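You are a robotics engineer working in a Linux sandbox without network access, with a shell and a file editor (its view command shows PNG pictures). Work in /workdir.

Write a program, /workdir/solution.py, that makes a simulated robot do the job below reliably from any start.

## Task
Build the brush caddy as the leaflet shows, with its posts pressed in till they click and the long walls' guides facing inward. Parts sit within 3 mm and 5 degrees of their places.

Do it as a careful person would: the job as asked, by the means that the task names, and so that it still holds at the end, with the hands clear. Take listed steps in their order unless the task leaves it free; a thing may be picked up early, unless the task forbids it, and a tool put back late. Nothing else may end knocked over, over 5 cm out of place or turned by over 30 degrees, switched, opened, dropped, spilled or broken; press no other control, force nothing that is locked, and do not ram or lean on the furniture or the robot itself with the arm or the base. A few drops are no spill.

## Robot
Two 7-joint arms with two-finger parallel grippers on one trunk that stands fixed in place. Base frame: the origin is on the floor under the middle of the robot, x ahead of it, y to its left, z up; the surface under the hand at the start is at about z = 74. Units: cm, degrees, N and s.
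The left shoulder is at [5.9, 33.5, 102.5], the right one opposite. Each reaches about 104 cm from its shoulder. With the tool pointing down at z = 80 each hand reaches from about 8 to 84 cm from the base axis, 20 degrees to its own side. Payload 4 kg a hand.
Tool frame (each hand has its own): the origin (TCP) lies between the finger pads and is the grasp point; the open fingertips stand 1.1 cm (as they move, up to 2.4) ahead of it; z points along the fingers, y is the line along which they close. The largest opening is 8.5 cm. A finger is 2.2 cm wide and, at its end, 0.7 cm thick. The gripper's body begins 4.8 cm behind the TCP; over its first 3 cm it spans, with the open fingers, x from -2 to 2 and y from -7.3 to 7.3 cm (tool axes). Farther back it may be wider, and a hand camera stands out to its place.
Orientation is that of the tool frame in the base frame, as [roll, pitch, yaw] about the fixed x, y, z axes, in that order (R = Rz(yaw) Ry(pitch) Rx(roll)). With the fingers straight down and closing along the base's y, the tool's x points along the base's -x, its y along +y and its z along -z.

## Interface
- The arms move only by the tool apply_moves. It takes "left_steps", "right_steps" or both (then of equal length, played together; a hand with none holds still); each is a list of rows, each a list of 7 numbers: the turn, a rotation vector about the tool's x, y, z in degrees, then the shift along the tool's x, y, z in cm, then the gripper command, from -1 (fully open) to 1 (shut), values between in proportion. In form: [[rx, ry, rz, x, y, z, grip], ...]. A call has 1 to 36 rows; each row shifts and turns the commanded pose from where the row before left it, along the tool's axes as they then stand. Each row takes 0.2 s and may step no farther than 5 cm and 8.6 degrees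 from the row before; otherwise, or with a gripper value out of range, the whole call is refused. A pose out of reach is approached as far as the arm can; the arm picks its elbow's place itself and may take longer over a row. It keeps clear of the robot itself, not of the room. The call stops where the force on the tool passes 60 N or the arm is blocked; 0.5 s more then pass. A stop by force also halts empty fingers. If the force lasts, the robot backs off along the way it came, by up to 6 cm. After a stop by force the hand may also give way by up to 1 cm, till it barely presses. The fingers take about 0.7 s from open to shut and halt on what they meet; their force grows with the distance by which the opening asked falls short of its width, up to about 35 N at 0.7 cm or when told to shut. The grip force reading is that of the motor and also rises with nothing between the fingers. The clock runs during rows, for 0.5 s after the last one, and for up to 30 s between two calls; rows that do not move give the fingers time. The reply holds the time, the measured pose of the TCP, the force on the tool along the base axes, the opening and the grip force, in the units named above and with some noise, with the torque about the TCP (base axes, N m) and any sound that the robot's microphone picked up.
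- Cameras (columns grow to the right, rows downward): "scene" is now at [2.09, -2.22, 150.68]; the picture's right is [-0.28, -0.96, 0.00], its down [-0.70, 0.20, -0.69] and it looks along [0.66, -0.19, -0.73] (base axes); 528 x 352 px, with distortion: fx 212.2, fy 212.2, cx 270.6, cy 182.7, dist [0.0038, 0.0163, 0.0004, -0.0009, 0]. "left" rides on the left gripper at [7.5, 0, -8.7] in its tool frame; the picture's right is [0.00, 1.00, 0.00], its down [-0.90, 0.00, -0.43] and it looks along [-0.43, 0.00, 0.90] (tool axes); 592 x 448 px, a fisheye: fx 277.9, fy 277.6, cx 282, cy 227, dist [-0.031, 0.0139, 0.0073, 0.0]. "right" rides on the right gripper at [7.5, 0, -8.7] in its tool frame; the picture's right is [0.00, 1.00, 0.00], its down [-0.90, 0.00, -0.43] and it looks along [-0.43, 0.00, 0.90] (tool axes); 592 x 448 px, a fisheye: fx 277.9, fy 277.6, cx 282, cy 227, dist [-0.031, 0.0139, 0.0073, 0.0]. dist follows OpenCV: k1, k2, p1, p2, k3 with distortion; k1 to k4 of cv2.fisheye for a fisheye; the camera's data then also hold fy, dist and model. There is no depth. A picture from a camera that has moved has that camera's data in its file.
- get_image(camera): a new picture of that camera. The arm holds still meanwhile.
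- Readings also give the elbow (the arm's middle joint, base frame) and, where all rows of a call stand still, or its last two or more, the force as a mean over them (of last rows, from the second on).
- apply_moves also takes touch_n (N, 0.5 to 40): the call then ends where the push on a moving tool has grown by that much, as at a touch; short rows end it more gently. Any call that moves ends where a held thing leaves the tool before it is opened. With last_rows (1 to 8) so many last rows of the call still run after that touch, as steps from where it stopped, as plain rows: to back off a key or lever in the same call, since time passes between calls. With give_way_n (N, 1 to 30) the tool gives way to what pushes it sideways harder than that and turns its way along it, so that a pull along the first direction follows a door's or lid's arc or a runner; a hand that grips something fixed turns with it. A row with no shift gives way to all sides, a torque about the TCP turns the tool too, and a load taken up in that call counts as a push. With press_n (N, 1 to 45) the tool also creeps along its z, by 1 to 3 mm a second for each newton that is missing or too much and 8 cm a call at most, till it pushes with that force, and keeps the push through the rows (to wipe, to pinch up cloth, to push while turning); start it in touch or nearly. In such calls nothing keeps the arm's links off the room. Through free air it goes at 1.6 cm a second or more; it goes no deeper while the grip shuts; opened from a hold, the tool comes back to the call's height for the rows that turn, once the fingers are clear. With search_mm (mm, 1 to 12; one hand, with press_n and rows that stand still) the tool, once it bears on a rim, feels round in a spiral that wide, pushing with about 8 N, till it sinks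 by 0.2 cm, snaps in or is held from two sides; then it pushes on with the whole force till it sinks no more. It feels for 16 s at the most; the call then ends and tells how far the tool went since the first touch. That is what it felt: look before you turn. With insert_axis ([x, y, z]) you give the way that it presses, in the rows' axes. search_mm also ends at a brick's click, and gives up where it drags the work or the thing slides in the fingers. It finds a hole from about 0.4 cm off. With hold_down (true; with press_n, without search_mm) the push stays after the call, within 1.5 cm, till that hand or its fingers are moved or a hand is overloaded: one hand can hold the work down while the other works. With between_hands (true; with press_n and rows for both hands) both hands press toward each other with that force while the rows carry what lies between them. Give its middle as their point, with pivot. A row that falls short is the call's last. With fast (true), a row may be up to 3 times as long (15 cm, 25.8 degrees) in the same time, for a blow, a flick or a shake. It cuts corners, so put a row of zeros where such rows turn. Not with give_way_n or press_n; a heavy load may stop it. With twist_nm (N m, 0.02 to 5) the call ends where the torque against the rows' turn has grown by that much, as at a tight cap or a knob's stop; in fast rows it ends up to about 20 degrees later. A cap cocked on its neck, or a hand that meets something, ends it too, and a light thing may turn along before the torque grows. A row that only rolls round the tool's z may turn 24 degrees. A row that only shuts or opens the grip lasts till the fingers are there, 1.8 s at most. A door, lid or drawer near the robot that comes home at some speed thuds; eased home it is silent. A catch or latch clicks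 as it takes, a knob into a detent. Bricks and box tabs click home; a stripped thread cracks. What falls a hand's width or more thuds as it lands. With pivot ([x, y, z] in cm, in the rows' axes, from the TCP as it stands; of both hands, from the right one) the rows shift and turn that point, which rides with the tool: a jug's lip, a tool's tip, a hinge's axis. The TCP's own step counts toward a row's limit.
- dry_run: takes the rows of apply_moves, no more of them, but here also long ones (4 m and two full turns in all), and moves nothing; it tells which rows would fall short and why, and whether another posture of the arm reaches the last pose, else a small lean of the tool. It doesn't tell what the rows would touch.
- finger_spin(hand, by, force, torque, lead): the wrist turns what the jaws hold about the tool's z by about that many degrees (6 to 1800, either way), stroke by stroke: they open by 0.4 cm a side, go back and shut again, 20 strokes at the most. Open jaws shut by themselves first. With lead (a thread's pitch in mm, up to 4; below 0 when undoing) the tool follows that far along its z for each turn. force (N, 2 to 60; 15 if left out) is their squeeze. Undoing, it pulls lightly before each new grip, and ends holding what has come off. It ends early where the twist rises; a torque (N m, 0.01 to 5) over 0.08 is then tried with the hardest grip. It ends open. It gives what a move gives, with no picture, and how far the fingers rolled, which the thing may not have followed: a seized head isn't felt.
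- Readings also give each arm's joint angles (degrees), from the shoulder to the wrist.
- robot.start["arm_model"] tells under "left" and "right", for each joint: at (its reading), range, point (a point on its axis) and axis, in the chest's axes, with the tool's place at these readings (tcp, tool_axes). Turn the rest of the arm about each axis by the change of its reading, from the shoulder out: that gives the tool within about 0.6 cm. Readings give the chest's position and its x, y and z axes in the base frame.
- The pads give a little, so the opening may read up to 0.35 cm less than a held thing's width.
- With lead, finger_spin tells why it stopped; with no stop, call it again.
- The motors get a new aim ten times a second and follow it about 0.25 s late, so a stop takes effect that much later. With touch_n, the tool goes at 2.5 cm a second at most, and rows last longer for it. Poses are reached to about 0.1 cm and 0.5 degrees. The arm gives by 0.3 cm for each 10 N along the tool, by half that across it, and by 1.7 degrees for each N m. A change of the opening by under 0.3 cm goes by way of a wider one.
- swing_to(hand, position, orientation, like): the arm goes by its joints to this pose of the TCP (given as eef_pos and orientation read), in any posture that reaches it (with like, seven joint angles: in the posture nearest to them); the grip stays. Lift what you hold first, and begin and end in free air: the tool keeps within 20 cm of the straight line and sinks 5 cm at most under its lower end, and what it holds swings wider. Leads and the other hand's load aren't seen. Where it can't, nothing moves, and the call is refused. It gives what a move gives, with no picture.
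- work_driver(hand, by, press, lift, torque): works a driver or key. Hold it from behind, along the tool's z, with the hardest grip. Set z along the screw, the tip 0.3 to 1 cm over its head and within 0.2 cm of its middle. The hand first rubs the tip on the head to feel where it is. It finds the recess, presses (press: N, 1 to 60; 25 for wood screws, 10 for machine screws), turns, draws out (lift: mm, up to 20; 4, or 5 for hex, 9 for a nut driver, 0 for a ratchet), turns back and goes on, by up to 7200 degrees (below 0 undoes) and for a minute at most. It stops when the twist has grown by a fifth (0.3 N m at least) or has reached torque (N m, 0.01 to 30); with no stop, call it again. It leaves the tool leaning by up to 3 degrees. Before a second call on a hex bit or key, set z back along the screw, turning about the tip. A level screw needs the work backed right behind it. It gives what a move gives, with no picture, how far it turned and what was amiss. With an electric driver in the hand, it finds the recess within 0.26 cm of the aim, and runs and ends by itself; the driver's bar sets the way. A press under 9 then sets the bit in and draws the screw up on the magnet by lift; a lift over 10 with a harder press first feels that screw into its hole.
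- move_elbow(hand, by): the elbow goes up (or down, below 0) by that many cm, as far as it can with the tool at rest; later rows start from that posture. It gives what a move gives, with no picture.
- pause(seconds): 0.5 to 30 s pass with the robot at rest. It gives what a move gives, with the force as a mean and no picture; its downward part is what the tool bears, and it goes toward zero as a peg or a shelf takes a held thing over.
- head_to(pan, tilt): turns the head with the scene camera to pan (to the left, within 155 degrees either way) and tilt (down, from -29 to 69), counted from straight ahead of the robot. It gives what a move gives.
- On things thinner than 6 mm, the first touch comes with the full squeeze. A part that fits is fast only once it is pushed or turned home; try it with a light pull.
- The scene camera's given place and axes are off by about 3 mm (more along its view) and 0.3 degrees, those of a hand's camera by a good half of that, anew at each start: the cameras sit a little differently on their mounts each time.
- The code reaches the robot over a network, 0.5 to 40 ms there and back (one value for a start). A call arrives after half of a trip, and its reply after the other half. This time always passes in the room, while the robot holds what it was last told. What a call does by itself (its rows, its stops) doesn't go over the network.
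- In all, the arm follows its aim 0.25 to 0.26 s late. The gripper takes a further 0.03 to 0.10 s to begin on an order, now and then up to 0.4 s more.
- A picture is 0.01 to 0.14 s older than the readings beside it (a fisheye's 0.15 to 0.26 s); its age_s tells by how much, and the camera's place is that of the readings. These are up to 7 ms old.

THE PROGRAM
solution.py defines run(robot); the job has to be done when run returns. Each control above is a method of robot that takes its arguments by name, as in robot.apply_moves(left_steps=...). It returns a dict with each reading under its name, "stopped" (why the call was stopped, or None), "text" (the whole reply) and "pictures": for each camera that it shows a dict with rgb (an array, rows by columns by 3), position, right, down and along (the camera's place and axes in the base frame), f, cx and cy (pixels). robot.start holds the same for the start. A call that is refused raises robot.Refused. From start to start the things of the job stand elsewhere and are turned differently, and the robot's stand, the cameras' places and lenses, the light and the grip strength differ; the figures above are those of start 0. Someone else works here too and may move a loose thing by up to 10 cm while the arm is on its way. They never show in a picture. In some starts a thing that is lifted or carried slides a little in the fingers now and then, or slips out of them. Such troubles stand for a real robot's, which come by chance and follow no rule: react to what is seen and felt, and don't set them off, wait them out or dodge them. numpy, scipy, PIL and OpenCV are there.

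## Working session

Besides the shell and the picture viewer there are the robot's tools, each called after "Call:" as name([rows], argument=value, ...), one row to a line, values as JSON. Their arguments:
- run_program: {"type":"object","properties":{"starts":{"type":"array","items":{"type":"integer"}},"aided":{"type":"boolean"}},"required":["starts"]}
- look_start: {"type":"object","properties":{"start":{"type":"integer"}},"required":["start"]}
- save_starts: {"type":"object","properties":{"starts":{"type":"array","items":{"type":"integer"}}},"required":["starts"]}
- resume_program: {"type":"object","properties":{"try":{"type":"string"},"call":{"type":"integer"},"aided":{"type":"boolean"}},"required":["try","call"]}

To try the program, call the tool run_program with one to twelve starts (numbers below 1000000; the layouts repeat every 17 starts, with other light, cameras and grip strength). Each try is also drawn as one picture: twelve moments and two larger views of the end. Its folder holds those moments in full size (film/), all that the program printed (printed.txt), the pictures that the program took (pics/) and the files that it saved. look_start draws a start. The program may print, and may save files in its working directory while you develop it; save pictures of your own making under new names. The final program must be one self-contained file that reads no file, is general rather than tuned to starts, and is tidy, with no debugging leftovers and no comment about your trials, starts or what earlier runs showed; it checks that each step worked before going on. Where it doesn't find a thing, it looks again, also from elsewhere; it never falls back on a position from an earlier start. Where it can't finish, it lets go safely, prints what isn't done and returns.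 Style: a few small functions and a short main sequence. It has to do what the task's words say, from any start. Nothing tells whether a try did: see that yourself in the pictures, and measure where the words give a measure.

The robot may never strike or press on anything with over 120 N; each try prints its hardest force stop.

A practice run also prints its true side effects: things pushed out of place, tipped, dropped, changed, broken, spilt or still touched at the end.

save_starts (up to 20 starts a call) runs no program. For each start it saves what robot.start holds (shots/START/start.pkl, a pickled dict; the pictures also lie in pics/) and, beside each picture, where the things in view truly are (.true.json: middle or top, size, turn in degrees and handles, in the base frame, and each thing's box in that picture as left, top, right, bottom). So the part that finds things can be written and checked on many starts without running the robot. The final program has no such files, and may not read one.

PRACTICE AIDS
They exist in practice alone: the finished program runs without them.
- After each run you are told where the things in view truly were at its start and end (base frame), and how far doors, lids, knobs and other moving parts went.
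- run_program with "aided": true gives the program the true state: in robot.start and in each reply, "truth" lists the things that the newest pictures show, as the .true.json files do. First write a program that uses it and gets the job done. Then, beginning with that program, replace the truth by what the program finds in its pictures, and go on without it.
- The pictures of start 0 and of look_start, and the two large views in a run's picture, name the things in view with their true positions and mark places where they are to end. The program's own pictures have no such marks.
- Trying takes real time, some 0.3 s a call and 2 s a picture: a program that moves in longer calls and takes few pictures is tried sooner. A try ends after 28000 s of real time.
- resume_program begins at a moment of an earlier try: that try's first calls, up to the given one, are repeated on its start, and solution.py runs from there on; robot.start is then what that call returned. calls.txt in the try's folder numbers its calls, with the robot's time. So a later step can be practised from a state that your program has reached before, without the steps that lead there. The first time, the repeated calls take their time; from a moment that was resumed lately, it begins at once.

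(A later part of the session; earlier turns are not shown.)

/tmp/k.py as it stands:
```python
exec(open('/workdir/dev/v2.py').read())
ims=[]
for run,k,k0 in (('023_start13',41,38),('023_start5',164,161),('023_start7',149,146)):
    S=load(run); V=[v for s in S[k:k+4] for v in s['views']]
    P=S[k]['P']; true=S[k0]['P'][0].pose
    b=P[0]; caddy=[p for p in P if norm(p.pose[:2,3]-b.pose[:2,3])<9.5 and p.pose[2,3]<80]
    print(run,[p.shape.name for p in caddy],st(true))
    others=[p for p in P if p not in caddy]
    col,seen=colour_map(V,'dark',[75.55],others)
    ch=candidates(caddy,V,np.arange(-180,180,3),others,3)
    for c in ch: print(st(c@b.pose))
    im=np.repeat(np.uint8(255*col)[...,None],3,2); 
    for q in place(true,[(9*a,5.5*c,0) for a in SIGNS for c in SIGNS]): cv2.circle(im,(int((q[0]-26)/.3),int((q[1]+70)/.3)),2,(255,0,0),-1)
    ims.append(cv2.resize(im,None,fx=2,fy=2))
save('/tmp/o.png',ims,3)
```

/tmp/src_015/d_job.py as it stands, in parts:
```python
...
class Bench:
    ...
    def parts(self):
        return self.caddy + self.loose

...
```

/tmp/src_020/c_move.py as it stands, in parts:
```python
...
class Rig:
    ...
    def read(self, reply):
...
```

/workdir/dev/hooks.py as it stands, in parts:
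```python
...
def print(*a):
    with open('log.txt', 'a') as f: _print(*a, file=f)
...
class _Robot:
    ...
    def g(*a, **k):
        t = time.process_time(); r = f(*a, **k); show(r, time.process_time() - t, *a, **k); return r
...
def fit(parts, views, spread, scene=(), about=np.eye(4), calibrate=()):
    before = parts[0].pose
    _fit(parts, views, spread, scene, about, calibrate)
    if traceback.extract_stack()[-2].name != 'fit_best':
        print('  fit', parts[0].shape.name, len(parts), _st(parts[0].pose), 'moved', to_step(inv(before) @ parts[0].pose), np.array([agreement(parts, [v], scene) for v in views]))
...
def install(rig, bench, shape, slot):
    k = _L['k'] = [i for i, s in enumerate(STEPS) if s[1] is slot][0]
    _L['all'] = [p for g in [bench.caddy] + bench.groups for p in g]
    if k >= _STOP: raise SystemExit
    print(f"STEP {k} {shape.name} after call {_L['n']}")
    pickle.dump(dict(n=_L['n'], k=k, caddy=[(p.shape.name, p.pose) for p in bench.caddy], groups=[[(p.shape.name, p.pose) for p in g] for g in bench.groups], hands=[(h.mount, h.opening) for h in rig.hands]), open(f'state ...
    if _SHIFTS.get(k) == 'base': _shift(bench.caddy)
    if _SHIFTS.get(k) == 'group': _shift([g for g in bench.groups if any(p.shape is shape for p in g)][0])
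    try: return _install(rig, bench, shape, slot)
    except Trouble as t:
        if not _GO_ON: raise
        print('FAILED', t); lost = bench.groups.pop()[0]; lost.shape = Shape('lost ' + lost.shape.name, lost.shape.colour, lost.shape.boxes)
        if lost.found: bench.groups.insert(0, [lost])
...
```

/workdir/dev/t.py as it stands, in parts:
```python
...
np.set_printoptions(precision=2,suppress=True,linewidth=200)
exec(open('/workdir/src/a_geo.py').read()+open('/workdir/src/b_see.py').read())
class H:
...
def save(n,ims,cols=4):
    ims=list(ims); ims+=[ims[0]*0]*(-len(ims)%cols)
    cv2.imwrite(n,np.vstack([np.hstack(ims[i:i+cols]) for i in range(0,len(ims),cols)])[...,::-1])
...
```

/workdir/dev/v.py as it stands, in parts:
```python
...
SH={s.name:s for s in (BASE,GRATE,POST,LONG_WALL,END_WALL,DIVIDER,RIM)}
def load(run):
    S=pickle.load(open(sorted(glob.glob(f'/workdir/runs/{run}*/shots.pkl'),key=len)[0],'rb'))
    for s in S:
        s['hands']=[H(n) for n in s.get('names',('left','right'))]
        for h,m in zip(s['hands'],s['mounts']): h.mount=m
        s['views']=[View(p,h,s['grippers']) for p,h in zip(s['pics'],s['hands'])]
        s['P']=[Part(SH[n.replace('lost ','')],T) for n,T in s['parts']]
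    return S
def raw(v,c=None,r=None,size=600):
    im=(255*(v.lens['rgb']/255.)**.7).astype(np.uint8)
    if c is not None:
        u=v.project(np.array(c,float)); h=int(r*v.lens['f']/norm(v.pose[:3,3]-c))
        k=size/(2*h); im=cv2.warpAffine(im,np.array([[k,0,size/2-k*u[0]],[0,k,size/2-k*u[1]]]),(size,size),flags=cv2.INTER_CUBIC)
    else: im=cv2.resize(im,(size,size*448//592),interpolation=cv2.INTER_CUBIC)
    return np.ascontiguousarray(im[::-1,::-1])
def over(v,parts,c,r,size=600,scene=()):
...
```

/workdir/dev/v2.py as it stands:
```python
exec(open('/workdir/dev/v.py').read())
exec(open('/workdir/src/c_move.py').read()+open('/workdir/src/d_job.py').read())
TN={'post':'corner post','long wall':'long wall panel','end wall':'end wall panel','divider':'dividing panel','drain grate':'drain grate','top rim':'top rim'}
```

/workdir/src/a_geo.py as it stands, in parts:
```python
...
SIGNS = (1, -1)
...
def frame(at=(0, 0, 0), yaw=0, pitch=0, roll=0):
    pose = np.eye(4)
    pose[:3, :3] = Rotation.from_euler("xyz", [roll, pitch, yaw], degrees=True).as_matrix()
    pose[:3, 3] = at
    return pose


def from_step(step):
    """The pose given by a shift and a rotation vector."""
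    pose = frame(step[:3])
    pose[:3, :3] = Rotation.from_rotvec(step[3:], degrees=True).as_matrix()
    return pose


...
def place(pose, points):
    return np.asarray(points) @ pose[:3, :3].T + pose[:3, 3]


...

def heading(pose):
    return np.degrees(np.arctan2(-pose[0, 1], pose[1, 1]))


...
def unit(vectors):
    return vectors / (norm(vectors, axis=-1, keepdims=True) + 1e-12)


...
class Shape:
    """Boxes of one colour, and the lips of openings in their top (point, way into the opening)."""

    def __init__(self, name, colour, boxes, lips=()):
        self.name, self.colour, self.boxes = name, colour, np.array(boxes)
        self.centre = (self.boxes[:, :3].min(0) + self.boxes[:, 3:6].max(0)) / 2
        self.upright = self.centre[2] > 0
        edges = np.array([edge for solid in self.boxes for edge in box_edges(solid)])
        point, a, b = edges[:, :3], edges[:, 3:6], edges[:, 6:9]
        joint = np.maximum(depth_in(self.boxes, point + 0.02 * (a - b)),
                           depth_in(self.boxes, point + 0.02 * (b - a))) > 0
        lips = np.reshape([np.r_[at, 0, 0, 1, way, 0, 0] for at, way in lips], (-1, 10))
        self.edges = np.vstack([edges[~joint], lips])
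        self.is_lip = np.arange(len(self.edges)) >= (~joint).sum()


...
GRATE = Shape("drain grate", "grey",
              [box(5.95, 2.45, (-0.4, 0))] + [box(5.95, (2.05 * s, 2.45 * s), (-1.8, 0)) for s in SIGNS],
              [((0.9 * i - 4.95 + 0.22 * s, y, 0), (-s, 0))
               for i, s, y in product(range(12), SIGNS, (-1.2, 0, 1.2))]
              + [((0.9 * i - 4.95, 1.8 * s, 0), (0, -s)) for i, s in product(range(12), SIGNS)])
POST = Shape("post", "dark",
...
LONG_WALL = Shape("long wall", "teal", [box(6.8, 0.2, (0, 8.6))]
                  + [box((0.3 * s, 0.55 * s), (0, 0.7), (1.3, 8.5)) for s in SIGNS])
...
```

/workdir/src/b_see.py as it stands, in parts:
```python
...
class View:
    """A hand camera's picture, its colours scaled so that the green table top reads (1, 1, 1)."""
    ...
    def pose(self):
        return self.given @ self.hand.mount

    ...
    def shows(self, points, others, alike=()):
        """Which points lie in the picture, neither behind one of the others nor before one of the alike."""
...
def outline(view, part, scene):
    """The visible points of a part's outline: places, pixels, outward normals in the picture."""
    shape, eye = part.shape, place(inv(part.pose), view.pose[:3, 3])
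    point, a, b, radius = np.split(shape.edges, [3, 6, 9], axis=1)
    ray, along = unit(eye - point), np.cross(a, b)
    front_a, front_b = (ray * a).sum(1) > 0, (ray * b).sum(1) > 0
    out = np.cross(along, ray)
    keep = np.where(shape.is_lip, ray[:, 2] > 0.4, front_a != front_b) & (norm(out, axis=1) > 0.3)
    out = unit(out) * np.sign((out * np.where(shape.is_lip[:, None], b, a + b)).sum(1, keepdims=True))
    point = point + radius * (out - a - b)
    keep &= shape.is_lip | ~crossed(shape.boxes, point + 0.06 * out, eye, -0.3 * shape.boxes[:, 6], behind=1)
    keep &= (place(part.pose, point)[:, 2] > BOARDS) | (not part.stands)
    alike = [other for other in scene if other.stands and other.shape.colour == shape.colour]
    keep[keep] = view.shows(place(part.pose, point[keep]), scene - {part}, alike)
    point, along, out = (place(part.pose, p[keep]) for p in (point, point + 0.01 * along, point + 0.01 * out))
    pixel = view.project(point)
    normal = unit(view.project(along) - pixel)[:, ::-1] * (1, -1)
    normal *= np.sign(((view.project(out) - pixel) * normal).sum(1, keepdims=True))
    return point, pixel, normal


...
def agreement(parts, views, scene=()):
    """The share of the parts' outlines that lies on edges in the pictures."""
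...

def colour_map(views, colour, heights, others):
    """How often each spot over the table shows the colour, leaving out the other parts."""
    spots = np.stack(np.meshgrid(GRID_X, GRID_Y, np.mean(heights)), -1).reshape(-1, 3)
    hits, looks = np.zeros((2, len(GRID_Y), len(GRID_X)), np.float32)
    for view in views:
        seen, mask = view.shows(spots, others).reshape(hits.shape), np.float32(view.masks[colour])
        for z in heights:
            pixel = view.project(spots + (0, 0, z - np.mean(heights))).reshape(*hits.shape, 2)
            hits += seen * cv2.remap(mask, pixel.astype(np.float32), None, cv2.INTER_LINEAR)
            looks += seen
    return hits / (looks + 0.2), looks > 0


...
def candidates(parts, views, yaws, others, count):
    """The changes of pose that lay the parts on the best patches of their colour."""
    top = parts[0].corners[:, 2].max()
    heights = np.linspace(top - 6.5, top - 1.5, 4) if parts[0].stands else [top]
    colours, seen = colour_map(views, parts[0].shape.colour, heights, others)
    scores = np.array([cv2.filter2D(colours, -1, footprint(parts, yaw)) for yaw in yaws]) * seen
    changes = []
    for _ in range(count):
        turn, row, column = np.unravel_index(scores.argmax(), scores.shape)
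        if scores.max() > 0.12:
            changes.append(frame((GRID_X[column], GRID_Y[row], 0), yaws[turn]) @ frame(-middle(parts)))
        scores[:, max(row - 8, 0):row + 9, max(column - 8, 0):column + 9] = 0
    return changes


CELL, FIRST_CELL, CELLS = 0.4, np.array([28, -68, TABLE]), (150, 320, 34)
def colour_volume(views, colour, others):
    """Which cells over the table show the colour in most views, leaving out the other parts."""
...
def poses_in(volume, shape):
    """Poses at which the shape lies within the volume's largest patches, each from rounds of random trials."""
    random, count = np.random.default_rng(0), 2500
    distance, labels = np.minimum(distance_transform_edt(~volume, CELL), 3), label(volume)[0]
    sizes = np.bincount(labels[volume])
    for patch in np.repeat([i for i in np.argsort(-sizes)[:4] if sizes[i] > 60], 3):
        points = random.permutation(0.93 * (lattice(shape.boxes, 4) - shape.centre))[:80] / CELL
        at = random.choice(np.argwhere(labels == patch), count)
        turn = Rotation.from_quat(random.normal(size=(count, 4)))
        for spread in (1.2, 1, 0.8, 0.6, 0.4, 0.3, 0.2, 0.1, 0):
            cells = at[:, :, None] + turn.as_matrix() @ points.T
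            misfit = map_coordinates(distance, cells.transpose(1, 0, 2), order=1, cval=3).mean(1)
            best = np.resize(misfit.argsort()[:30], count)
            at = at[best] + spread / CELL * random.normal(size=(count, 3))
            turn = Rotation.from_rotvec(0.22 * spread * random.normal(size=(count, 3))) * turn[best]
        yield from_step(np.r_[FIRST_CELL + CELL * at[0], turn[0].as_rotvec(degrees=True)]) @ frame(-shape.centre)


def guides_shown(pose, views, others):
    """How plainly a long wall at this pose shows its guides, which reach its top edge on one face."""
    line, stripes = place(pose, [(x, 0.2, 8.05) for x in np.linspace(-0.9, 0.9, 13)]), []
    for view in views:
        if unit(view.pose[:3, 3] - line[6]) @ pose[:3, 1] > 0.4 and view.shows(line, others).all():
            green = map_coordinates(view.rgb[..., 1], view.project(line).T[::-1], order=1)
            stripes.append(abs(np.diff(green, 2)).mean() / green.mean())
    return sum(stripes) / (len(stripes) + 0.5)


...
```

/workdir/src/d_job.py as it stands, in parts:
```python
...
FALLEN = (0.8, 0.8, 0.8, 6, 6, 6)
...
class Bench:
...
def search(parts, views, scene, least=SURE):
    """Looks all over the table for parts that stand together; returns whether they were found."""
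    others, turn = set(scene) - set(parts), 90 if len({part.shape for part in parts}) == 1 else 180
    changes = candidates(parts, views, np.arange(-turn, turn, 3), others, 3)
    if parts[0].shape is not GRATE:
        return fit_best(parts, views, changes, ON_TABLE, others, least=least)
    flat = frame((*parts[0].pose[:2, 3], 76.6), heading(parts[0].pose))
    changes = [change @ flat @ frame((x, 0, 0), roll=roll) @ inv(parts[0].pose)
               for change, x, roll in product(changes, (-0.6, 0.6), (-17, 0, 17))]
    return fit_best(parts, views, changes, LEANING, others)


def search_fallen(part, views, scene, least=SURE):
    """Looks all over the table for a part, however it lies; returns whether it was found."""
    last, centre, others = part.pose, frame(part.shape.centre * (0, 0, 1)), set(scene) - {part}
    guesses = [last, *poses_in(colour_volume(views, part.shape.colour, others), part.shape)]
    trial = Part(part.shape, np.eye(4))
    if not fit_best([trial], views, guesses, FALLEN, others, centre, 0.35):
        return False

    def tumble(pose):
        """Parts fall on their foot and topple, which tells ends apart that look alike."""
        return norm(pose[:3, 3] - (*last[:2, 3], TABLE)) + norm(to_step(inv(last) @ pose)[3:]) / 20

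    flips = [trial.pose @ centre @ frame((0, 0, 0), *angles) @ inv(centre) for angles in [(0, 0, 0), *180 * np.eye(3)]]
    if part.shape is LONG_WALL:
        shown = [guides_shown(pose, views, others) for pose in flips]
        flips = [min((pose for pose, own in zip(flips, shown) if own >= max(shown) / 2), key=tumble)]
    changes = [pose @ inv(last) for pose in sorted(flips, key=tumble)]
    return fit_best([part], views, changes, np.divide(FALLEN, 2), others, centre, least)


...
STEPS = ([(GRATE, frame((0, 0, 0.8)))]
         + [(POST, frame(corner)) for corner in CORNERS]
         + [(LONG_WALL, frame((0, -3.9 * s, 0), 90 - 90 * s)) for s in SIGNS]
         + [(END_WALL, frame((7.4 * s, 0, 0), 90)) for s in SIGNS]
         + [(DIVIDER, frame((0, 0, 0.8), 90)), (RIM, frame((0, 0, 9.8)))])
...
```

```bash
cd /workdir && pkill -f /tmp/k.py; free -m; ls -la runs/023*/shots.pkl; du -sh runs; df -h /workdir | tail -1
python3 - <<'E'
s=open('/workdir/dev/v.py').read()
s=s.replace("""        s['views']=[View(p,h,s['grippers']) for p,h in zip(s['pics'],s['hands'])]
""","")
s=s.replace("def load(run):","""class Shot(dict):
    def __missing__(s,k):
        s['views']=[View(p,h,s['grippers']) for p,h in zip(s['pics'],s['hands'])]; return s['views']
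def load(run):""").replace("    for s in S:\n        s['hands']","    S=[Shot(s) for s in S]\n    for s in S:\n        s['hands']")
open('/workdir/dev/v.py','w').write(s)
E
timeout 400 python3 /tmp/k.py
```

```text
               total        used        free      shared  buff/cache   available
Mem:            3987         248        3828          13          68        3739
Swap:              0           0           0
-rw-r--r-- 1 agent agent 418570710 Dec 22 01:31 runs/023_start13/shots.pkl
-rw-r--r-- 1 agent agent 483983355 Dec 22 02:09 runs/023_start16/shots.pkl
-rw-r--r-- 1 agent agent 278279701 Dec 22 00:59 runs/023_start5/shots.pkl
-rw-r--r-- 1 agent agent 260733276 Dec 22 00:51 runs/023_start7/shots.pkl
4.6G	runs
/dev/vda        252G  6.0G   76G   8% /
023_start13 ['base', 'drain grate', 'post', 'post'] [52.58  4.86 75.55  0.    0.   12.98]
[51.1  61.77 75.55  0.    0.   -1.04]
[ 51.    61.63  75.55   0.     0.   178.96]
[58.   61.77 75.55  0.    0.   -1.04]
023_start5 ['base', 'drain grate', 'post', 'post', 'post', 'post', 'long wall', 'end wall', 'end wall'] [ 52.83  -3.17  75.57   0.     0.   -69.35]
[ 26.   -11.03  75.57   0.     0.   179.7 ]
[ 26.    36.67  75.57   0.     0.   179.7 ]
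[ 26.   -14.03  75.57   0.     0.   179.7 ]
023_start7 ['base', 'drain grate', 'post', 'post', 'post', 'post', 'long wall', 'long wall', 'end wall', 'end wall'] [ 50.55 -10.52  75.56  -0.     0.   -88.54]
[ 26.   -12.1   75.56  -0.     0.   -81.26]
[ 26.   -14.8   75.56  -0.     0.   -90.26]
[ 26.   -55.6   75.56  -0.     0.   -90.26]
```

View /tmp/o.png

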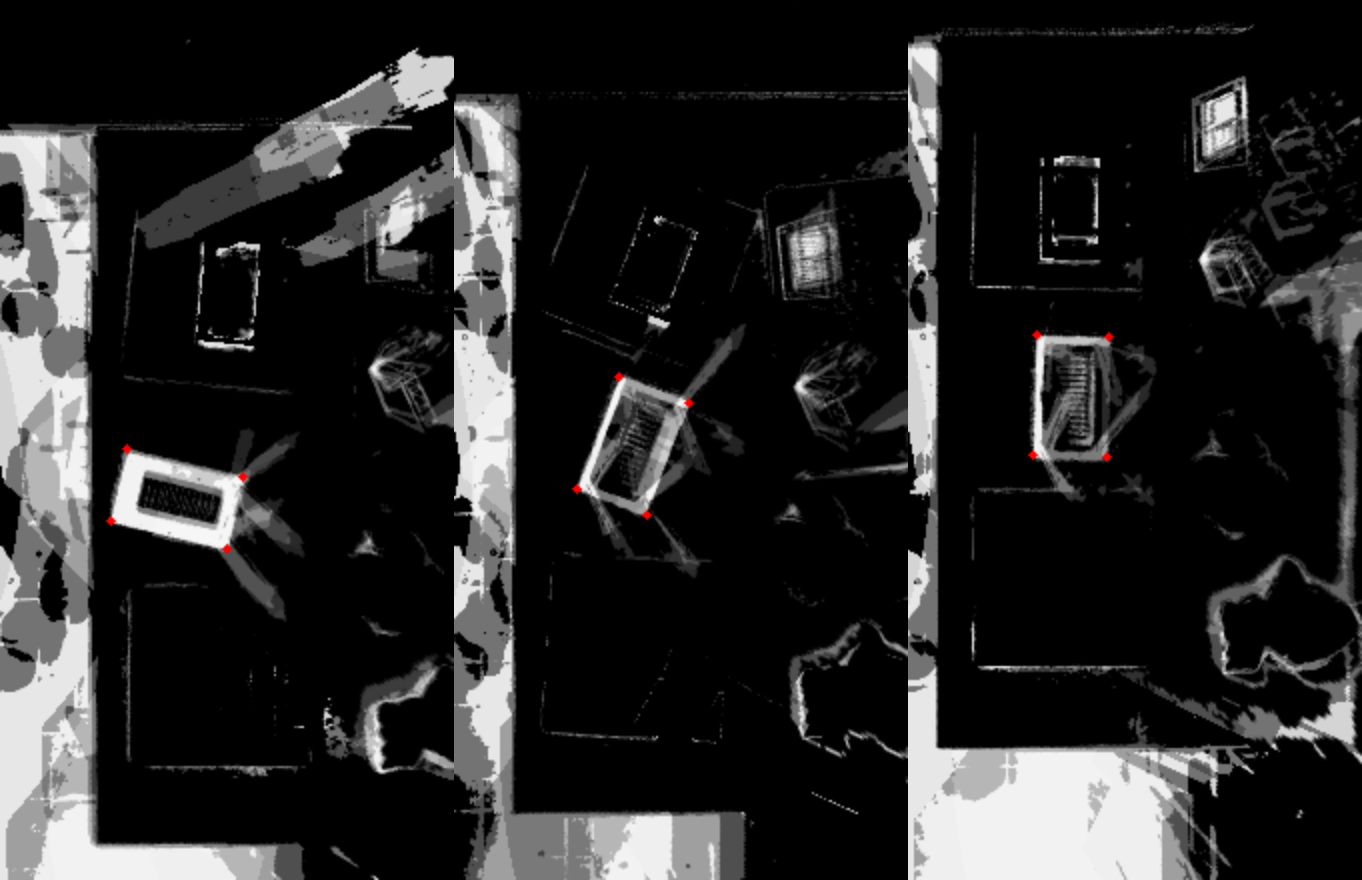

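```bash
cd /workdir && python3 - <<'E'
s=open('src/b_see.py').read()
s=s.replace('''def colour_map(views, colour, heights, others):
    """How often each spot over the table shows the colour, leaving out the other parts."""''','''def colour_map(views, colours, heights, others):
    """How often each spot over the table shows one of the colours, leaving out the other parts."""''')
s=s.replace('''        seen, mask = view.shows(spots, others).reshape(hits.shape), np.float32(view.masks[colour])
''','''        seen = view.shows(spots, others).reshape(hits.shape)
        mask = np.float32(view.table * np.any([view.masks[colour] for colour in colours], 0))
''')
s=s.replace('''    colours, seen = colour_map(views, parts[0].shape.colour, heights, others)
    scores = np.array([cv2.filter2D(colours, -1,''','''    shares, seen = colour_map(views, {part.shape.colour for part in parts}, heights, others)
    scores = np.array([cv2.filter2D(shares, -1,''')
open('src/b_see.py','w').write(s)
E
cat > /tmp/k.py <<'E'
exec(open('/workdir/dev/v2.py').read())
ims=[]
for run,k,k0 in (('023_start13',41,38),('023_start5',164,161),('023_start7',149,146)):
    S=load(run); V=[v for s in S[k:k+4] for v in s['views']]
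    P=S[k]['P']; true=S[k0]['P'][0].pose
    b=P[0]; caddy=[p for p in P if norm(p.pose[:2,3]-b.pose[:2,3])<9.5 and p.pose[2,3]<80]
    print(run,[p.shape.name for p in caddy],st(true))
    others=[p for p in P if p not in caddy]
    col,seen=colour_map(V,{p.shape.colour for p in caddy},[75.55],others)
    ch=candidates(caddy,V,np.arange(-180,180,3),others,3)
    for c in ch: print(st(c@b.pose))
    print(search(caddy,V,others),st(b.pose),agreement(caddy,V,others))
    im=np.repeat(np.uint8(255*col)[...,None],3,2); 
    for q in place(true,[(9*a,5.5*c,0) for a in SIGNS for c in SIGNS]): cv2.circle(im,(int((q[0]-26)/.3),int((q[1]+70)/.3)),2,(255,0,0),-1)
    ims.append(cv2.resize(im,None,fx=2,fy=2)); del S
save('/tmp/o.png',ims,3)
E
timeout 400 python3 /tmp/k.py
```

```text
023_start13 ['base', 'drain grate', 'post', 'post'] [52.58  4.86 75.55  0.    0.   12.98]
[52.41  4.71 75.55  0.    0.   13.96]
[  52.39    4.69   75.55    0.      0.   -166.04]
[49.71  4.11 75.55  0.    0.   13.96]
True [52.57  4.89 75.55  0.    0.   13.51] 0.8893382
023_start5 ['base', 'drain grate', 'post', 'post', 'post', 'post', 'long wall', 'end wall', 'end wall'] [ 52.83  -3.17  75.57   0.     0.   -69.35]
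[ 52.81  -3.25  75.57   0.     0.   -69.3 ]
[ 51.69  -0.85  75.57   0.     0.   110.7 ]
[ 53.71  -5.95  75.57   0.     0.   -69.3 ]
True [ 52.8   -3.22  75.57   0.     0.   -69.01] 0.82553905
023_start7 ['base', 'drain grate', 'post', 'post', 'post', 'post', 'long wall', 'long wall', 'end wall', 'end wall'] [ 50.55 -10.52  75.56  -0.     0.   -88.54]
[ 50.3  -10.6   75.56  -0.     0.   -87.26]
[  53.6   -13.9    75.56   -0.      0.   -174.26]
[ 50.6  -13.3   75.56  -0.     0.   -87.26]
True [ 50.52 -10.52  75.56  -0.     0.   -88.63] 0.8355772
```

View /tmp/o.png

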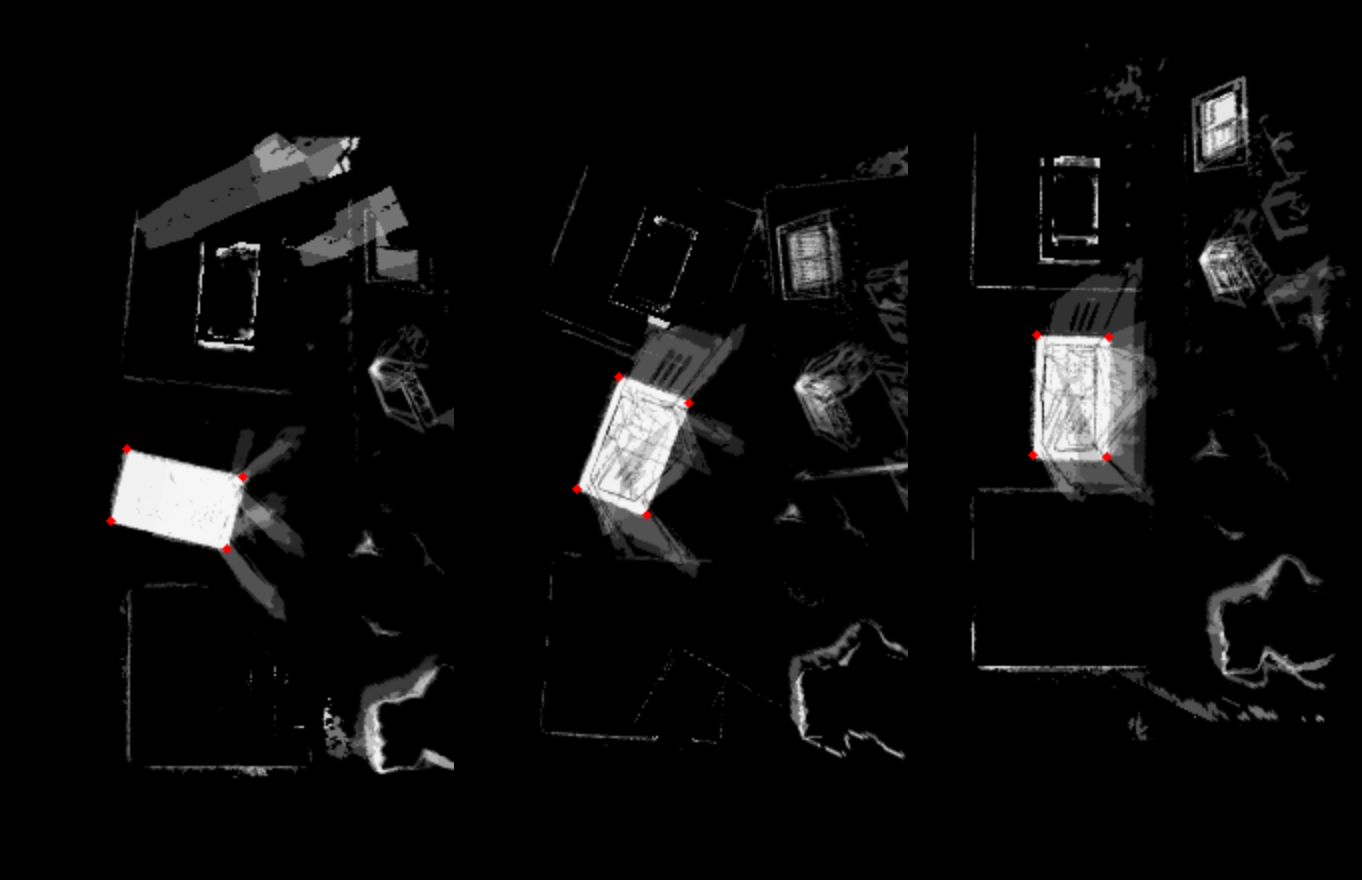

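```bash
cd /workdir && python3 - <<'E'
s=open('src/d_job.py').read()
s=s.replace('''    others, turn = set(scene) - set(parts), 90 if len({part.shape for part in parts}) == 1 else 180
''','''    others, mixed = set(scene) - set(parts), len({part.shape for part in parts}) > 1
    turn = 180 if mixed and parts[0].stands else 90
''')
open('src/d_job.py','w').write(s)
E
for k in 0 2; do awk "/^STEP $k /{f=1} f" runs/023_start16/log.txt | grep -v '^   #' | head -36 | cut -c1-150; done
```

```text
STEP 0 drain grate after call 18
   look 4 (#21)
  best drain grate 1 True 0.9 [55.48 -7.53 76.52 20.14  0.   28.23] [0.9] 0.1
  grip right [  0.    -0.     0.92   0.    -0.   180.  ] 4.9 [57.27 16.59 52.38 17.83]
DROP 2 7
Looking again, since the drain grate slipped out.
   look 5 (#34)
   look 6 (#38)
   look 7 (#42)
   look 8 (#46)
  best base 1 True 0.97 [ 55.04   4.39  75.55  -0.    -0.   -82.91] [0.91 0.9 ] 0.7
  best top rim 1 True 0.77 [ 55.91 -25.98  77.4    0.    -0.   -90.02] [0.6  0.67] 0.9
  best post 1 True 0.93 [ 64.08 -34.98  75.6   -0.    -0.    -0.  ] [0.86 0.89] 1.9
  best long wall 1 True 0.96 [59.04 32.   74.6  -0.    0.   89.94] [0.93 0.8 ] 1.3
  best divider 1 True 0.93 [ 46.55  31.99  74.6   -0.     0.   -90.23] [0.81 0.  ] 0.3
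  best drain grate 1 False 0.11 [ 54.24  -3.5   93.55   9.3    8.2  -12.8 ] [0.11 0.09] 0.5
  search drain grate 1 False [ 54.24  -3.5   93.55   9.3    8.2  -12.8 ] 18.7
  near drain grate True 0.46 [  55.43   -9.75   75.02 -158.21    0.05    2.68] 17.5
   look 9 (#49)
   look 10 (#52)
   look 11 (#55)
   look 12 (#58)
   look 13 (#61)
   look 14 (#64)
  near drain grate False 0.41 [  55.43   -9.75   75.02 -158.21    0.05    2.68] 27.9
Looking again, since the drain grate was not found.
   look 15 (#69)
   look 16 (#73)
   look 17 (#77)
   look 18 (#81)
  best base 1 True 0.98 [ 55.03   4.41  75.55  -0.     0.   -82.99] [0.91 0.91] 0.4
  best top rim 1 True 0.76 [ 55.9  -25.97  77.4   -0.    -0.   -90.01] [0.58 0.69] 0.7
  best post 1 True 0.93 [ 64.07 -34.96  75.6   -0.    -0.    -0.05] [0.92 0.88] 1.3
  best long wall 1 True 0.96 [59.04 32.01 74.6  -0.    0.   89.94] [0.93 0.8 ] 1.0
  best divider 1 True 0.92 [ 46.54  31.99  74.6   -0.     0.   -90.28] [0.81 0.  ] 0.2
  best drain grate 1 False 0.47 [  55.43   -9.75   75.02 -158.21    0.05    2.68] [0.66 0.32] 0.4
STEP 2 post after call 262
   look 66 (#265)
  best post 1 True 0.8 [ 64.03 -23.    75.6   -0.    -0.    -0.07] [0.8] 0.1
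  grip right [-0.   -0.    7.83  0.   -0.   90.  ] 2.0 [  60.25   10.24   61.05 -108.75]
DROP 4 8
Looking again, since the post slipped out.
   look 67 (#278)
   look 68 (#282)
   look 69 (#286)
   look 70 (#290)
  best base 1 True 0.93 [ 55.06   4.41  75.55  -0.     0.   -82.85] [0.91 0.89] 0.9
  best top rim 1 True 0.76 [ 55.89 -25.99  77.4   -0.    -0.   -90.02] [0.54 0.67] 0.7
  best post 1 True 0.9 [ 64.06 -34.99  75.6   -0.    -0.    -0.18] [0.33 0.83] 0.7
  best long wall 1 True 0.96 [59.04 32.   74.6  -0.    0.   89.93] [0.92 0.8 ] 1.1
  best divider 1 True 0.93 [ 46.56  31.97  74.6   -0.     0.   -90.13] [0.81 0.  ] 0.3
  best post 1 False 0.07 [52.08 -3.71 88.64 -0.2   0.    6.9 ] [0.11 0.08] 0.4
  search post 1 False [52.08 -3.71 88.64 -0.2   0.    6.9 ] 5.2
  near post True 0.42 [ 80.96 -30.15  75.45 -52.14  20.99  71.07] 24.1
   look 71 (#293)
   look 72 (#296)
  near post False 0.35 [ 80.96 -30.15  75.45 -52.14  20.99  71.07] 30.2
Looking again, since the post was not found.
   look 73 (#301)
   look 74 (#305)
   look 75 (#310)
   look 76 (#314)
  best base 1 True 0.93 [ 55.08   4.4   75.55  -0.     0.   -82.92] [0.91 0.88] 0.8
  best top rim 1 True 0.72 [ 55.9  -25.99  77.4   -0.    -0.   -90.05] [0.56 0.67] 0.5
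  best post 1 True 0.89 [ 64.06 -34.98  75.6   -0.    -0.     0.01] [0.64 0.8 ] 0.5
  best long wall 1 True 0.97 [59.05 32.   74.6  -0.    0.   89.96] [0.94 0.8 ] 0.9
  best divider 1 True 0.93 [ 46.56  31.99  74.6   -0.     0.   -90.16] [0.81 0.  ] 0.2
  best post 1 False 0.4 [ 80.96 -30.15  75.45 -52.14  20.99  71.07] [0.27 0.61] 0.4
  search post 1 False [ 80.96 -30.15  75.45 -52.14  20.99  71.07] 7.2
  near post True 0.41 [  75.34  -26.54   80.24 -128.93  -17.11 -106.85] 23.7
   look 77 (#317)
   look 78 (#320)
```

```bash
cd /workdir && cat > /tmp/k.py <<'E'
exec(open('/workdir/dev/v2.py').read())
S=load('023_start16')
ims=[]
V=[v for s in S[9:15] for v in s['views']]
P=S[9]['P']; g=[p for p in P if p.shape is GRATE][0]
ims+=[raw(v,(55.5,-10.5,75),10,300) for v in V[:3]]+[over(V[0],[g],np.array((55.5,-10.5,75)),10,300,P)]
V=[v for s in S[67:71] for v in s['views']]
ims+=[raw(v,(52.9,-5.4,76.7),12,300) for v in V]
save('/tmp/o.png',ims,4)
E
timeout 400 python3 /tmp/k.py
```

```text
(no output)
```

View /tmp/o.png

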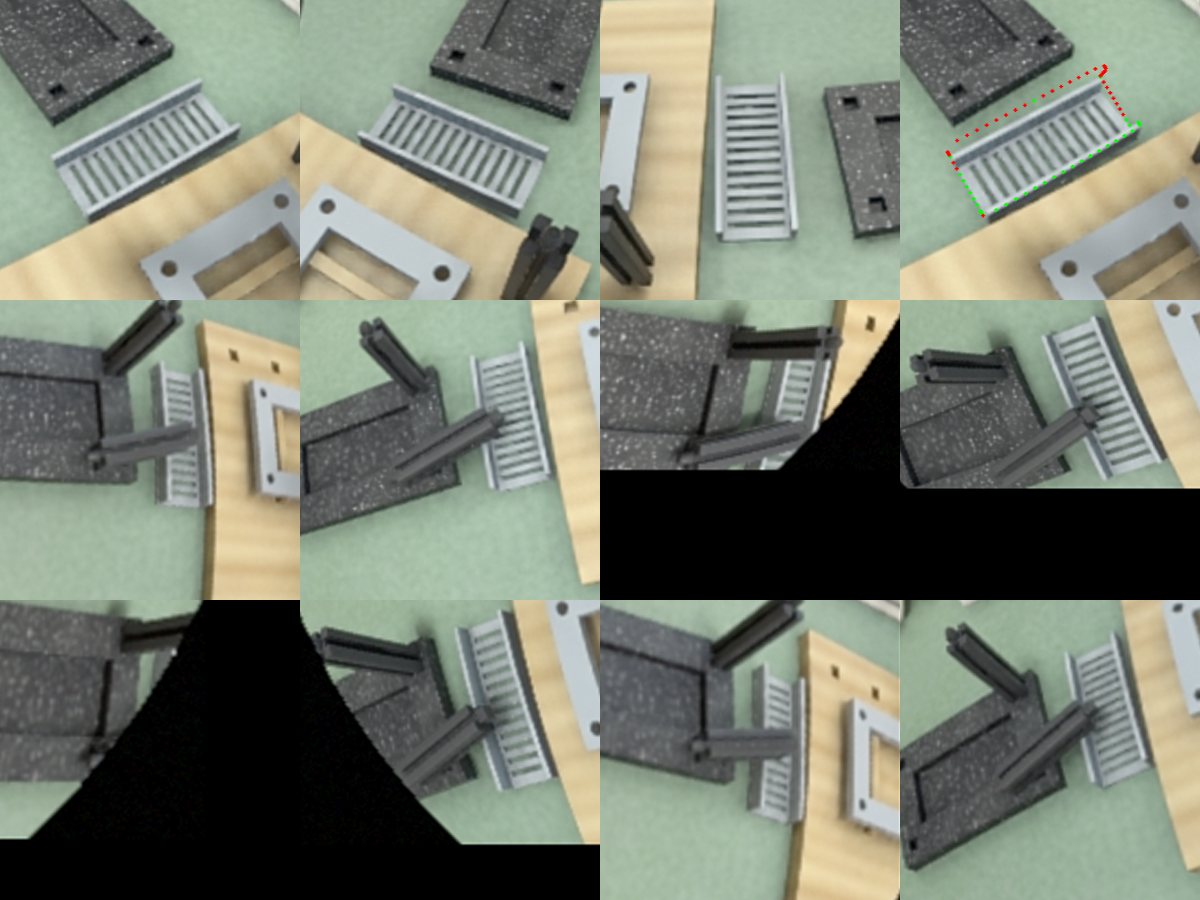

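```bash
cd /workdir && python3 - <<'E'
s=open('src/b_see.py').read()
s=s.replace('''    """How plainly a long wall at this pose shows its guides, which reach its top edge on one face."""''','''    """Above 0 if a long wall at this pose shows guides up to its top edge, below 0 if it is plain there."""''')
s=s.replace("stripes.append(abs(np.diff(green, 2)).mean() / green.mean())","stripes.append(abs(np.diff(green, 2)).mean() / green.mean() - 0.033)")
s=s.replace('''        yield from_step(np.r_[FIRST_CELL + CELL * at[0], turn[0].as_rotvec(degrees=True)]) @ frame(-shape.centre)
''','''        pose = from_step(np.r_[FIRST_CELL + CELL * at[0], turn[0].as_rotvec(degrees=True)])
        yield from (guess @ frame(-shape.centre) for guess in (pose, levelled(pose)))
''')
open('src/b_see.py','w').write(s)
s=open('src/a_geo.py').read()
s=s.replace('''def heading(pose):''','''def levelled(pose):
    """The pose turned so that its steepest axis is vertical."""
    up = pose[2, :3]
    axis = np.sign(up) * (abs(up) == abs(up).max())
    return pose @ from_step(np.r_[0, 0, 0, unit(np.cross(axis, up)) * np.degrees(np.arccos(min(axis @ up, 1)))])


def heading(pose):''')
open('src/a_geo.py','w').write(s)
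s=open('src/d_job.py').read()
s=s.replace('''        shown = [guides_shown(pose, views, others) for pose in flips]
        flips = [min((pose for pose, own in zip(flips, shown) if own >= max(shown) / 2), key=tumble)]
''','''        flips = [min(flips, key=lambda pose: tumble(pose) - 1000 * guides_shown(pose, views, others))]
''')
open('src/d_job.py','w').write(s)
E
cat > /tmp/k.py <<'E'
exec(open('/workdir/dev/v2.py').read())
print(st(levelled(frame((1,2,3),30,10,-160))))
S=load('023_start16')
P=S[5]['P']; g=[p for p in P if p.shape is GRATE][0]
V=[v for s in S[5:9] for v in s['views']]; t=time.time()
print(search_fallen(g,V,P,.4),agreement([g],V,P),st(g.pose),time.time()-t)
V=[v for s in S[5:15] for v in s['views']]
print(search_fallen(g,V,P),agreement([g],V,P),st(g.pose),time.time()-t)
E
timeout 400 python3 /tmp/k.py &
cat > /tmp/k2.py <<'E'
exec(open('/workdir/dev/v2.py').read())
import re
for d in sorted(glob.glob('/workdir/runs/019*')+glob.glob('/workdir/runs/020*')):
    run=os.path.basename(d); L=open(d+'/log.txt').read()
    if 'STEP 7' not in L: continue
    S=load(run)
    for k in (5,6):
        seg=L[L.index(f'STEP {k} '):L.index(f'STEP {k+1} ')]; looks=[int(x) for x in re.findall(r'look (\d+)',seg)]
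        out=[]
        for i in (looks[0],looks[1],looks[-1]):
            P=S[i]['P']; nxt=S[looks[-1]+1]['P']
            W=[p for p in P if p.shape is LONG_WALL]; 
            w=max(W,key=lambda p:p.pose[2,3]) if i==looks[1] else None
            if i==looks[0]: w=max(W,key=lambda p:-norm(p.pose[:2,3]-S[i]['views'][0].grippers[int(S[i]['names'][0]=='right')][0][:2,3]))
            if i==looks[-1]:
                w=min(W,key=lambda p:norm(p.pose[:2,3]-(P[0].pose@STEPS[k][1])[:2,3])); w.pose=P[0].pose@STEPS[k][1]
            out.append([round(float(guides_shown(q,S[i]['views'],set(P)-{w})),3) for q in (w.pose,w.pose@frame(yaw=180))])
        print(run,k,out,flush=True)
    del S
E
timeout 500 python3 /tmp/k2.py; wait
```

```text
019_start20 5 [[0.0, 0.0], [0.0, 0.0], [0.0, -0.016]]
019_start20 6 [[0.0, 0.0], [0.0, 0.0], [0.032, 0.0]]
019_start26 5 [[0.0, 0.0], [0.0, 0.0], [0.0, 0.0]]
019_start26 6 [[0.0, 0.0], [0.0, 0.0], [0.0, 0.0]]
019_start28 5 [[0.0, 0.0], [0.0, 0.0], [0.0, 0.0]]
019_start28 6 [[0.0, 0.0], [0.0, 0.0], [0.0, 0.0]]
019_start31 5 [[0.0, 0.0], [0.0, 0.0], [0.0, -0.018]]
019_start31 6 [[0.0, 0.0], [0.0, 0.0], [0.056, 0.0]]
020_start25 5 [[0.0, 0.0], [0.0, 0.0], [0.0, -0.019]]
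020_start25 6 [[0.0, 0.0], [0.0, 0.0], [0.062, 0.0]]
020_start27 5 [[0.0, 0.0], [0.0, 0.0], [0.0, 0.0]]
020_start27 6 [[0.0, 0.0], [0.0, 0.0], [0.0, 0.0]]
020_start30 5 [[0.0, 0.0], [0.0, 0.0], [0.0, -0.018]]
020_start30 6 [[0.0, 0.0], [0.0, 0.0], [0.038, 0.0]]
020_start32 5 [[0.0, 0.0], [0.0, 0.0], [0.0, 0.0]]
020_start32 6 [[0.0, 0.0], [0.0, 0.0], [0.021, 0.0]]
020_start33 5 [[0.0, 0.0], [0.0, 0.0], [0.0, 0.0]]
020_start33 6 [[0.0, 0.0], [0.0, 0.0], [0.0, 0.0]]
020_start34 5 [[0.0, 0.0], [0.0, 0.0], [0.0, 0.0]]
020_start34 6 [[0.0, 0.0], [0.0, 0.0], [0.0, 0.0]]
020_start35 5 [[0.0, 0.0], [0.0, 0.0], [0.0, -0.019]]
020_start35 6 [[0.0, 0.0], [0.0, 0.0], [0.059, 0.0]]
[   1.      2.      3.   -180.      0.     28.23]
True 0.49433228 [ 55.31 -10.25  75.63 177.97  -0.17   2.64] 13.87377142906189
False 0.41428667 [ 55.31 -10.25  75.63 177.97  -0.17   2.64] 33.111446142196655
```

```bash
cd /workdir && cat > /tmp/k.py <<'E'
exec(open('/workdir/dev/v2.py').read())
S=load('023_start16')
P=S[5]['P']; g=[p for p in P if p.shape is GRATE][0]; others=set(P)-{g}
V=[v for s in S[5:9] for v in s['views']]; t=time.time()
vol=colour_volume(V,'grey',others); c=np.argwhere(vol)*CELL+FIRST_CELL; c=c[norm(c[:,:2]-(55.5,-10.5),axis=1)<9]; print(len(c),c.min(0),c.max(0))
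for q in poses_in(vol,GRATE):
    g.pose=q; a=st(q); fit([g],V,FALLEN,others,frame(GRATE.centre)); print(a,st(g.pose),round(agreement([g],V,P),2))
g.pose=frame((55.5,-10.5,74),0,0,180)
V=[v for s in S[5:15] for v in s['views']]
fit([g],V,np.divide(FALLEN,3),others); print(agreement([g],V,P),st(g.pose))
save('/tmp/o.png',[over(v,[g],np.array((55.5,-10.5,75)),9,400,P) for v in V[8:14]],3)
E
timeout 400 python3 /tmp/k.py
```

```text
2548 [ 47.2 -14.8  74. ] [61.6 -7.6 87.2]
[  55.39   -9.78   74.79 -159.11    0.44    2.76] [  55.44   -9.75   75.02 -158.21    0.16    2.64] 0.46
[  55.42  -10.1    74.73 -180.      0.      2.68] [ 55.26 -10.24  75.62 178.57  -0.22   2.59] 0.5
[  55.36   -9.85   74.83  158.43   -0.82 -177.57] [  55.43   -9.75   75.02  158.19   -0.18 -177.36] 0.45
[  55.38  -10.18   74.77  180.     -0.   -177.72] [  55.26  -10.24   75.62 -178.58    0.21 -177.39] 0.5
[  55.37   -9.82   74.83  160.74   -1.19 -176.38] [  55.45   -9.76   75.01  158.34   -0.28 -177.45] 0.46
[  55.4   -10.11   74.78  180.     -0.   -176.58] [  55.22  -10.18   75.57  178.54   -0.11 -177.53] 0.5
[  51.3   -10.92   80.24   21.21  -67.46 -110.04] [  51.12  -10.33   80.94   25.17  -62.55 -115.24] 0.3
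[ 51.32 -10.86  79.91 -88.83 -90.     0.  ] [  52.35  -10.39   79.05   19.92  -87.02 -107.48] 0.31
[ 51.21 -10.92  80.17 -24.6   68.25  70.71] [ 51.39 -10.85  80.04 -22.39  64.05  69.89] 0.39
[ 51.22 -10.86  79.86 -95.32  90.     0.  ] [ 52.17 -11.23  80.83  13.4   85.25 107.62] 0.3
[  51.79  -12.16   79.72 -152.12  -66.65 -105.78] [  51.63  -12.01   79.29 -150.22  -64.21 -107.13] 0.41
[ 51.77 -12.22  80.04 102.1  -90.     0.  ] [ 52.38 -13.32  81.56 156.7  -84.43 -63.46] 0.38
0.44715348 [  55.57  -10.21   74.01 -179.04    0.03    2.59]<sys>:0: UserWarning: Gimbal lock detected. Setting third angle to zero since it is not possible to uniquely determine all angles.
```

View /tmp/o.png

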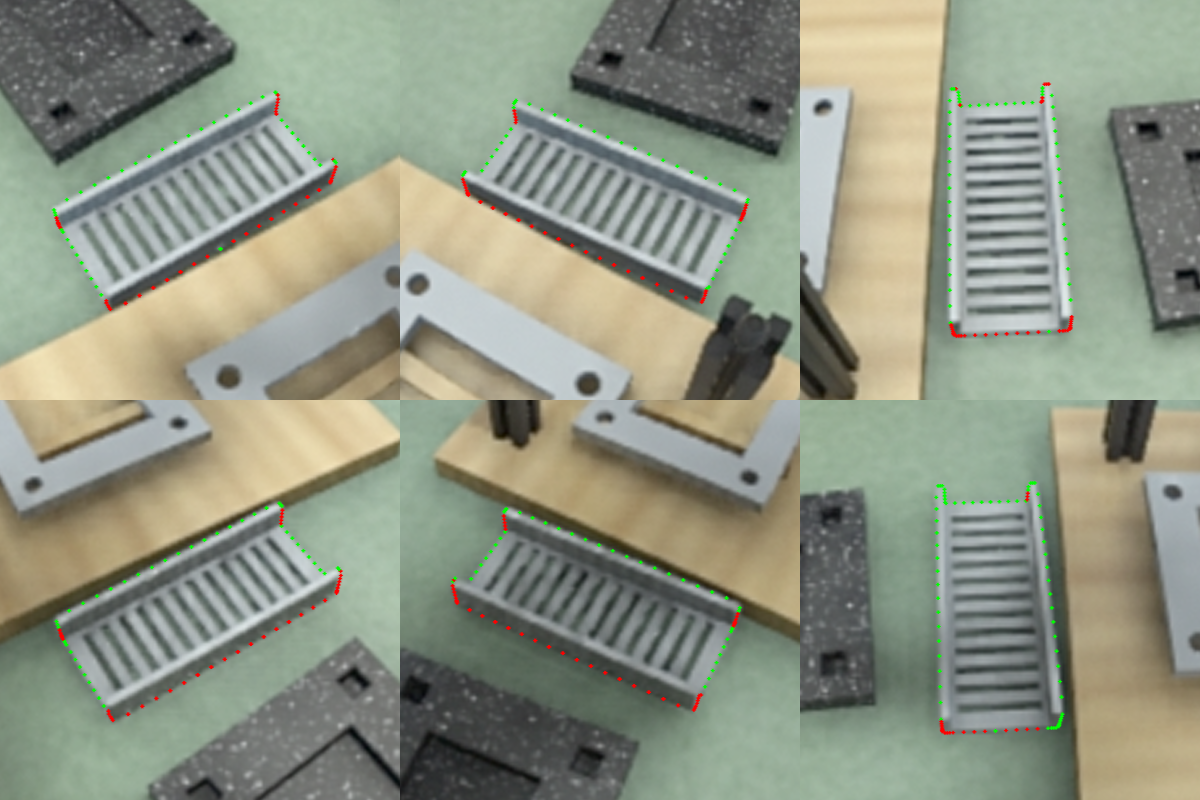

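```bash
cd /workdir && python3 - <<'E'
s=open('src/a_geo.py').read()
s=s.replace('''    """Boxes of one colour, and the lips of openings in their top (point, way into the opening)."""''','''    """Boxes of one colour, and the lips of openings in their top or underside (point, way into the opening)."""''')
s=s.replace("[np.r_[at, 0, 0, 1, way, 0, 0] for at, way in lips]","[np.r_[at, 0, 0, -1 if at[2] else 1, way, 0, 0] for at, way in lips]")
s=s.replace('''              [((0.9 * i - 4.95 + 0.22 * s, y, 0), (-s, 0))
               for i, s, y in product(range(12), SIGNS, (-1.2, 0, 1.2))]
''','''              [((0.9 * i - 4.95 + 0.22 * s, y, z), (-s, 0))
               for i, s, y, z in product(range(12), SIGNS, (-1.2, 0, 1.2), (0, -0.4))]
''')
open('src/a_geo.py','w').write(s)
s=open('src/b_see.py').read()
s=s.replace("np.where(shape.is_lip, ray[:, 2] > 0.4, front_a != front_b)","np.where(shape.is_lip, ray[:, 2] * a[:, 2] > 0.4, front_a != front_b)")
open('src/b_see.py','w').write(s)
E
sed -i 's/^save(.*//' /tmp/k.py; cat >> /tmp/k.py <<'E'
g.pose=S[5]['parts'][-1][1]
V=[v for s in S[5:9] for v in s['views']]; t=time.time()
print(search_fallen(g,V,P,.4),agreement([g],V,P),st(g.pose),time.time()-t)
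V=[v for s in S[5:15] for v in s['views']]
print(search_fallen(g,V,P),agreement([g],V,P),st(g.pose),time.time()-t)
E
timeout 400 python3 /tmp/k.py 2>&1 | grep -v Gimbal &
cat > /tmp/k2.py <<'E'
exec(open('/workdir/dev/v2.py').read())
import re
for d in sorted(glob.glob('/workdir/runs/019*')+glob.glob('/workdir/runs/020*')):
    run=os.path.basename(d); S=load(run); P=S[4]['P']; V=[v for s in S[:4] for v in s['views']]
    print(run,[[round(float(guides_shown(q,V,set(P)-{w})),3) for q in (w.pose,w.pose@frame(yaw=180))] for w in P if w.shape is LONG_WALL],flush=True)
    del S
E
timeout 500 python3 /tmp/k2.py; wait
```

```text
019_start20 [[0.062, 0.0], [0.05, 0.0]]
019_start26 [[0.087, 0.0], [0.06, 0.0]]
019_start28 [[0.205, 0.0], [0.127, 0.0]]
019_start31 [[0.058, 0.0], [0.029, 0.0]]
020_start19 [[0.102, 0.0], [0.114, 0.0]]
020_start25 [[0.067, 0.0], [0.048, 0.0]]
020_start27 [[0.109, 0.0], [0.032, 0.0]]
020_start30 [[0.187, 0.0], [0.115, 0.0]]
020_start32 [[0.104, 0.0], [0.135, 0.0]]
020_start33 [[0.05, 0.0], [0.158, 0.0]]
020_start34 [[0.2, 0.0], [0.221, 0.0]]
020_start35 [[0.126, 0.0], [0.135, 0.0]]
2548 [ 47.2 -14.8  74. ] [61.6 -7.6 87.2]
[  55.39   -9.78   74.79 -159.11    0.44    2.76] [  55.46   -9.97   74.68 -157.86   -0.21    2.83] 0.52
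[  55.42  -10.1    74.73 -180.      0.      2.68] [ 55.57  -9.98  73.99 179.34   0.22   2.34] 0.59
[  55.36   -9.85   74.83  158.43   -0.82 -177.57] [  55.56  -10.06   74.02  174.99   -0.13 -176.46] 0.65
[  55.38  -10.18   74.77  180.     -0.   -177.72] [  55.57   -9.98   73.99 -179.32   -0.23 -177.67] 0.59
[  55.37   -9.82   74.83  160.74   -1.19 -176.38] [  55.55  -10.02   74.07  172.66   -0.2  -176.15] 0.64
[  55.4   -10.11   74.78  180.     -0.   -176.58] [  55.57   -9.98   73.99 -179.36   -0.22 -177.65] 0.59
[  51.3   -10.92   80.24   21.21  -67.46 -110.04] [  51.12  -10.33   80.94   25.17  -62.55 -115.24] 0.3
[ 51.32 -10.86  79.91 -88.83 -90.     0.  ] [ 52.32 -10.87  80.39 -42.22 -86.63 -45.72] 0.3
[ 51.21 -10.92  80.17 -24.6   68.25  70.71] [ 51.39 -10.85  80.04 -22.39  64.05  69.89] 0.39
[ 51.22 -10.86  79.86 -95.32  90.     0.  ] [ 52.14 -11.27  80.84  14.67  85.54 110.18] 0.3
[  51.79  -12.16   79.72 -152.12  -66.65 -105.78] [  51.52  -11.99   79.21 -147.09  -63.92 -110.56] 0.36
[ 51.77 -12.22  80.04 102.1  -90.     0.  ] [ 52.34 -12.87  81.52 121.3  -88.11 -28.34] 0.32
0.657713 [  55.58  -10.22   73.95 -179.51   -0.14    2.52]
True 0.6407222 [  55.57  -10.06   73.99  177.1    -0.03 -176.52] 12.427682876586914
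True 0.6586028 [  55.58  -10.22   73.95  179.44    0.14 -177.45] 34.080044746398926
```

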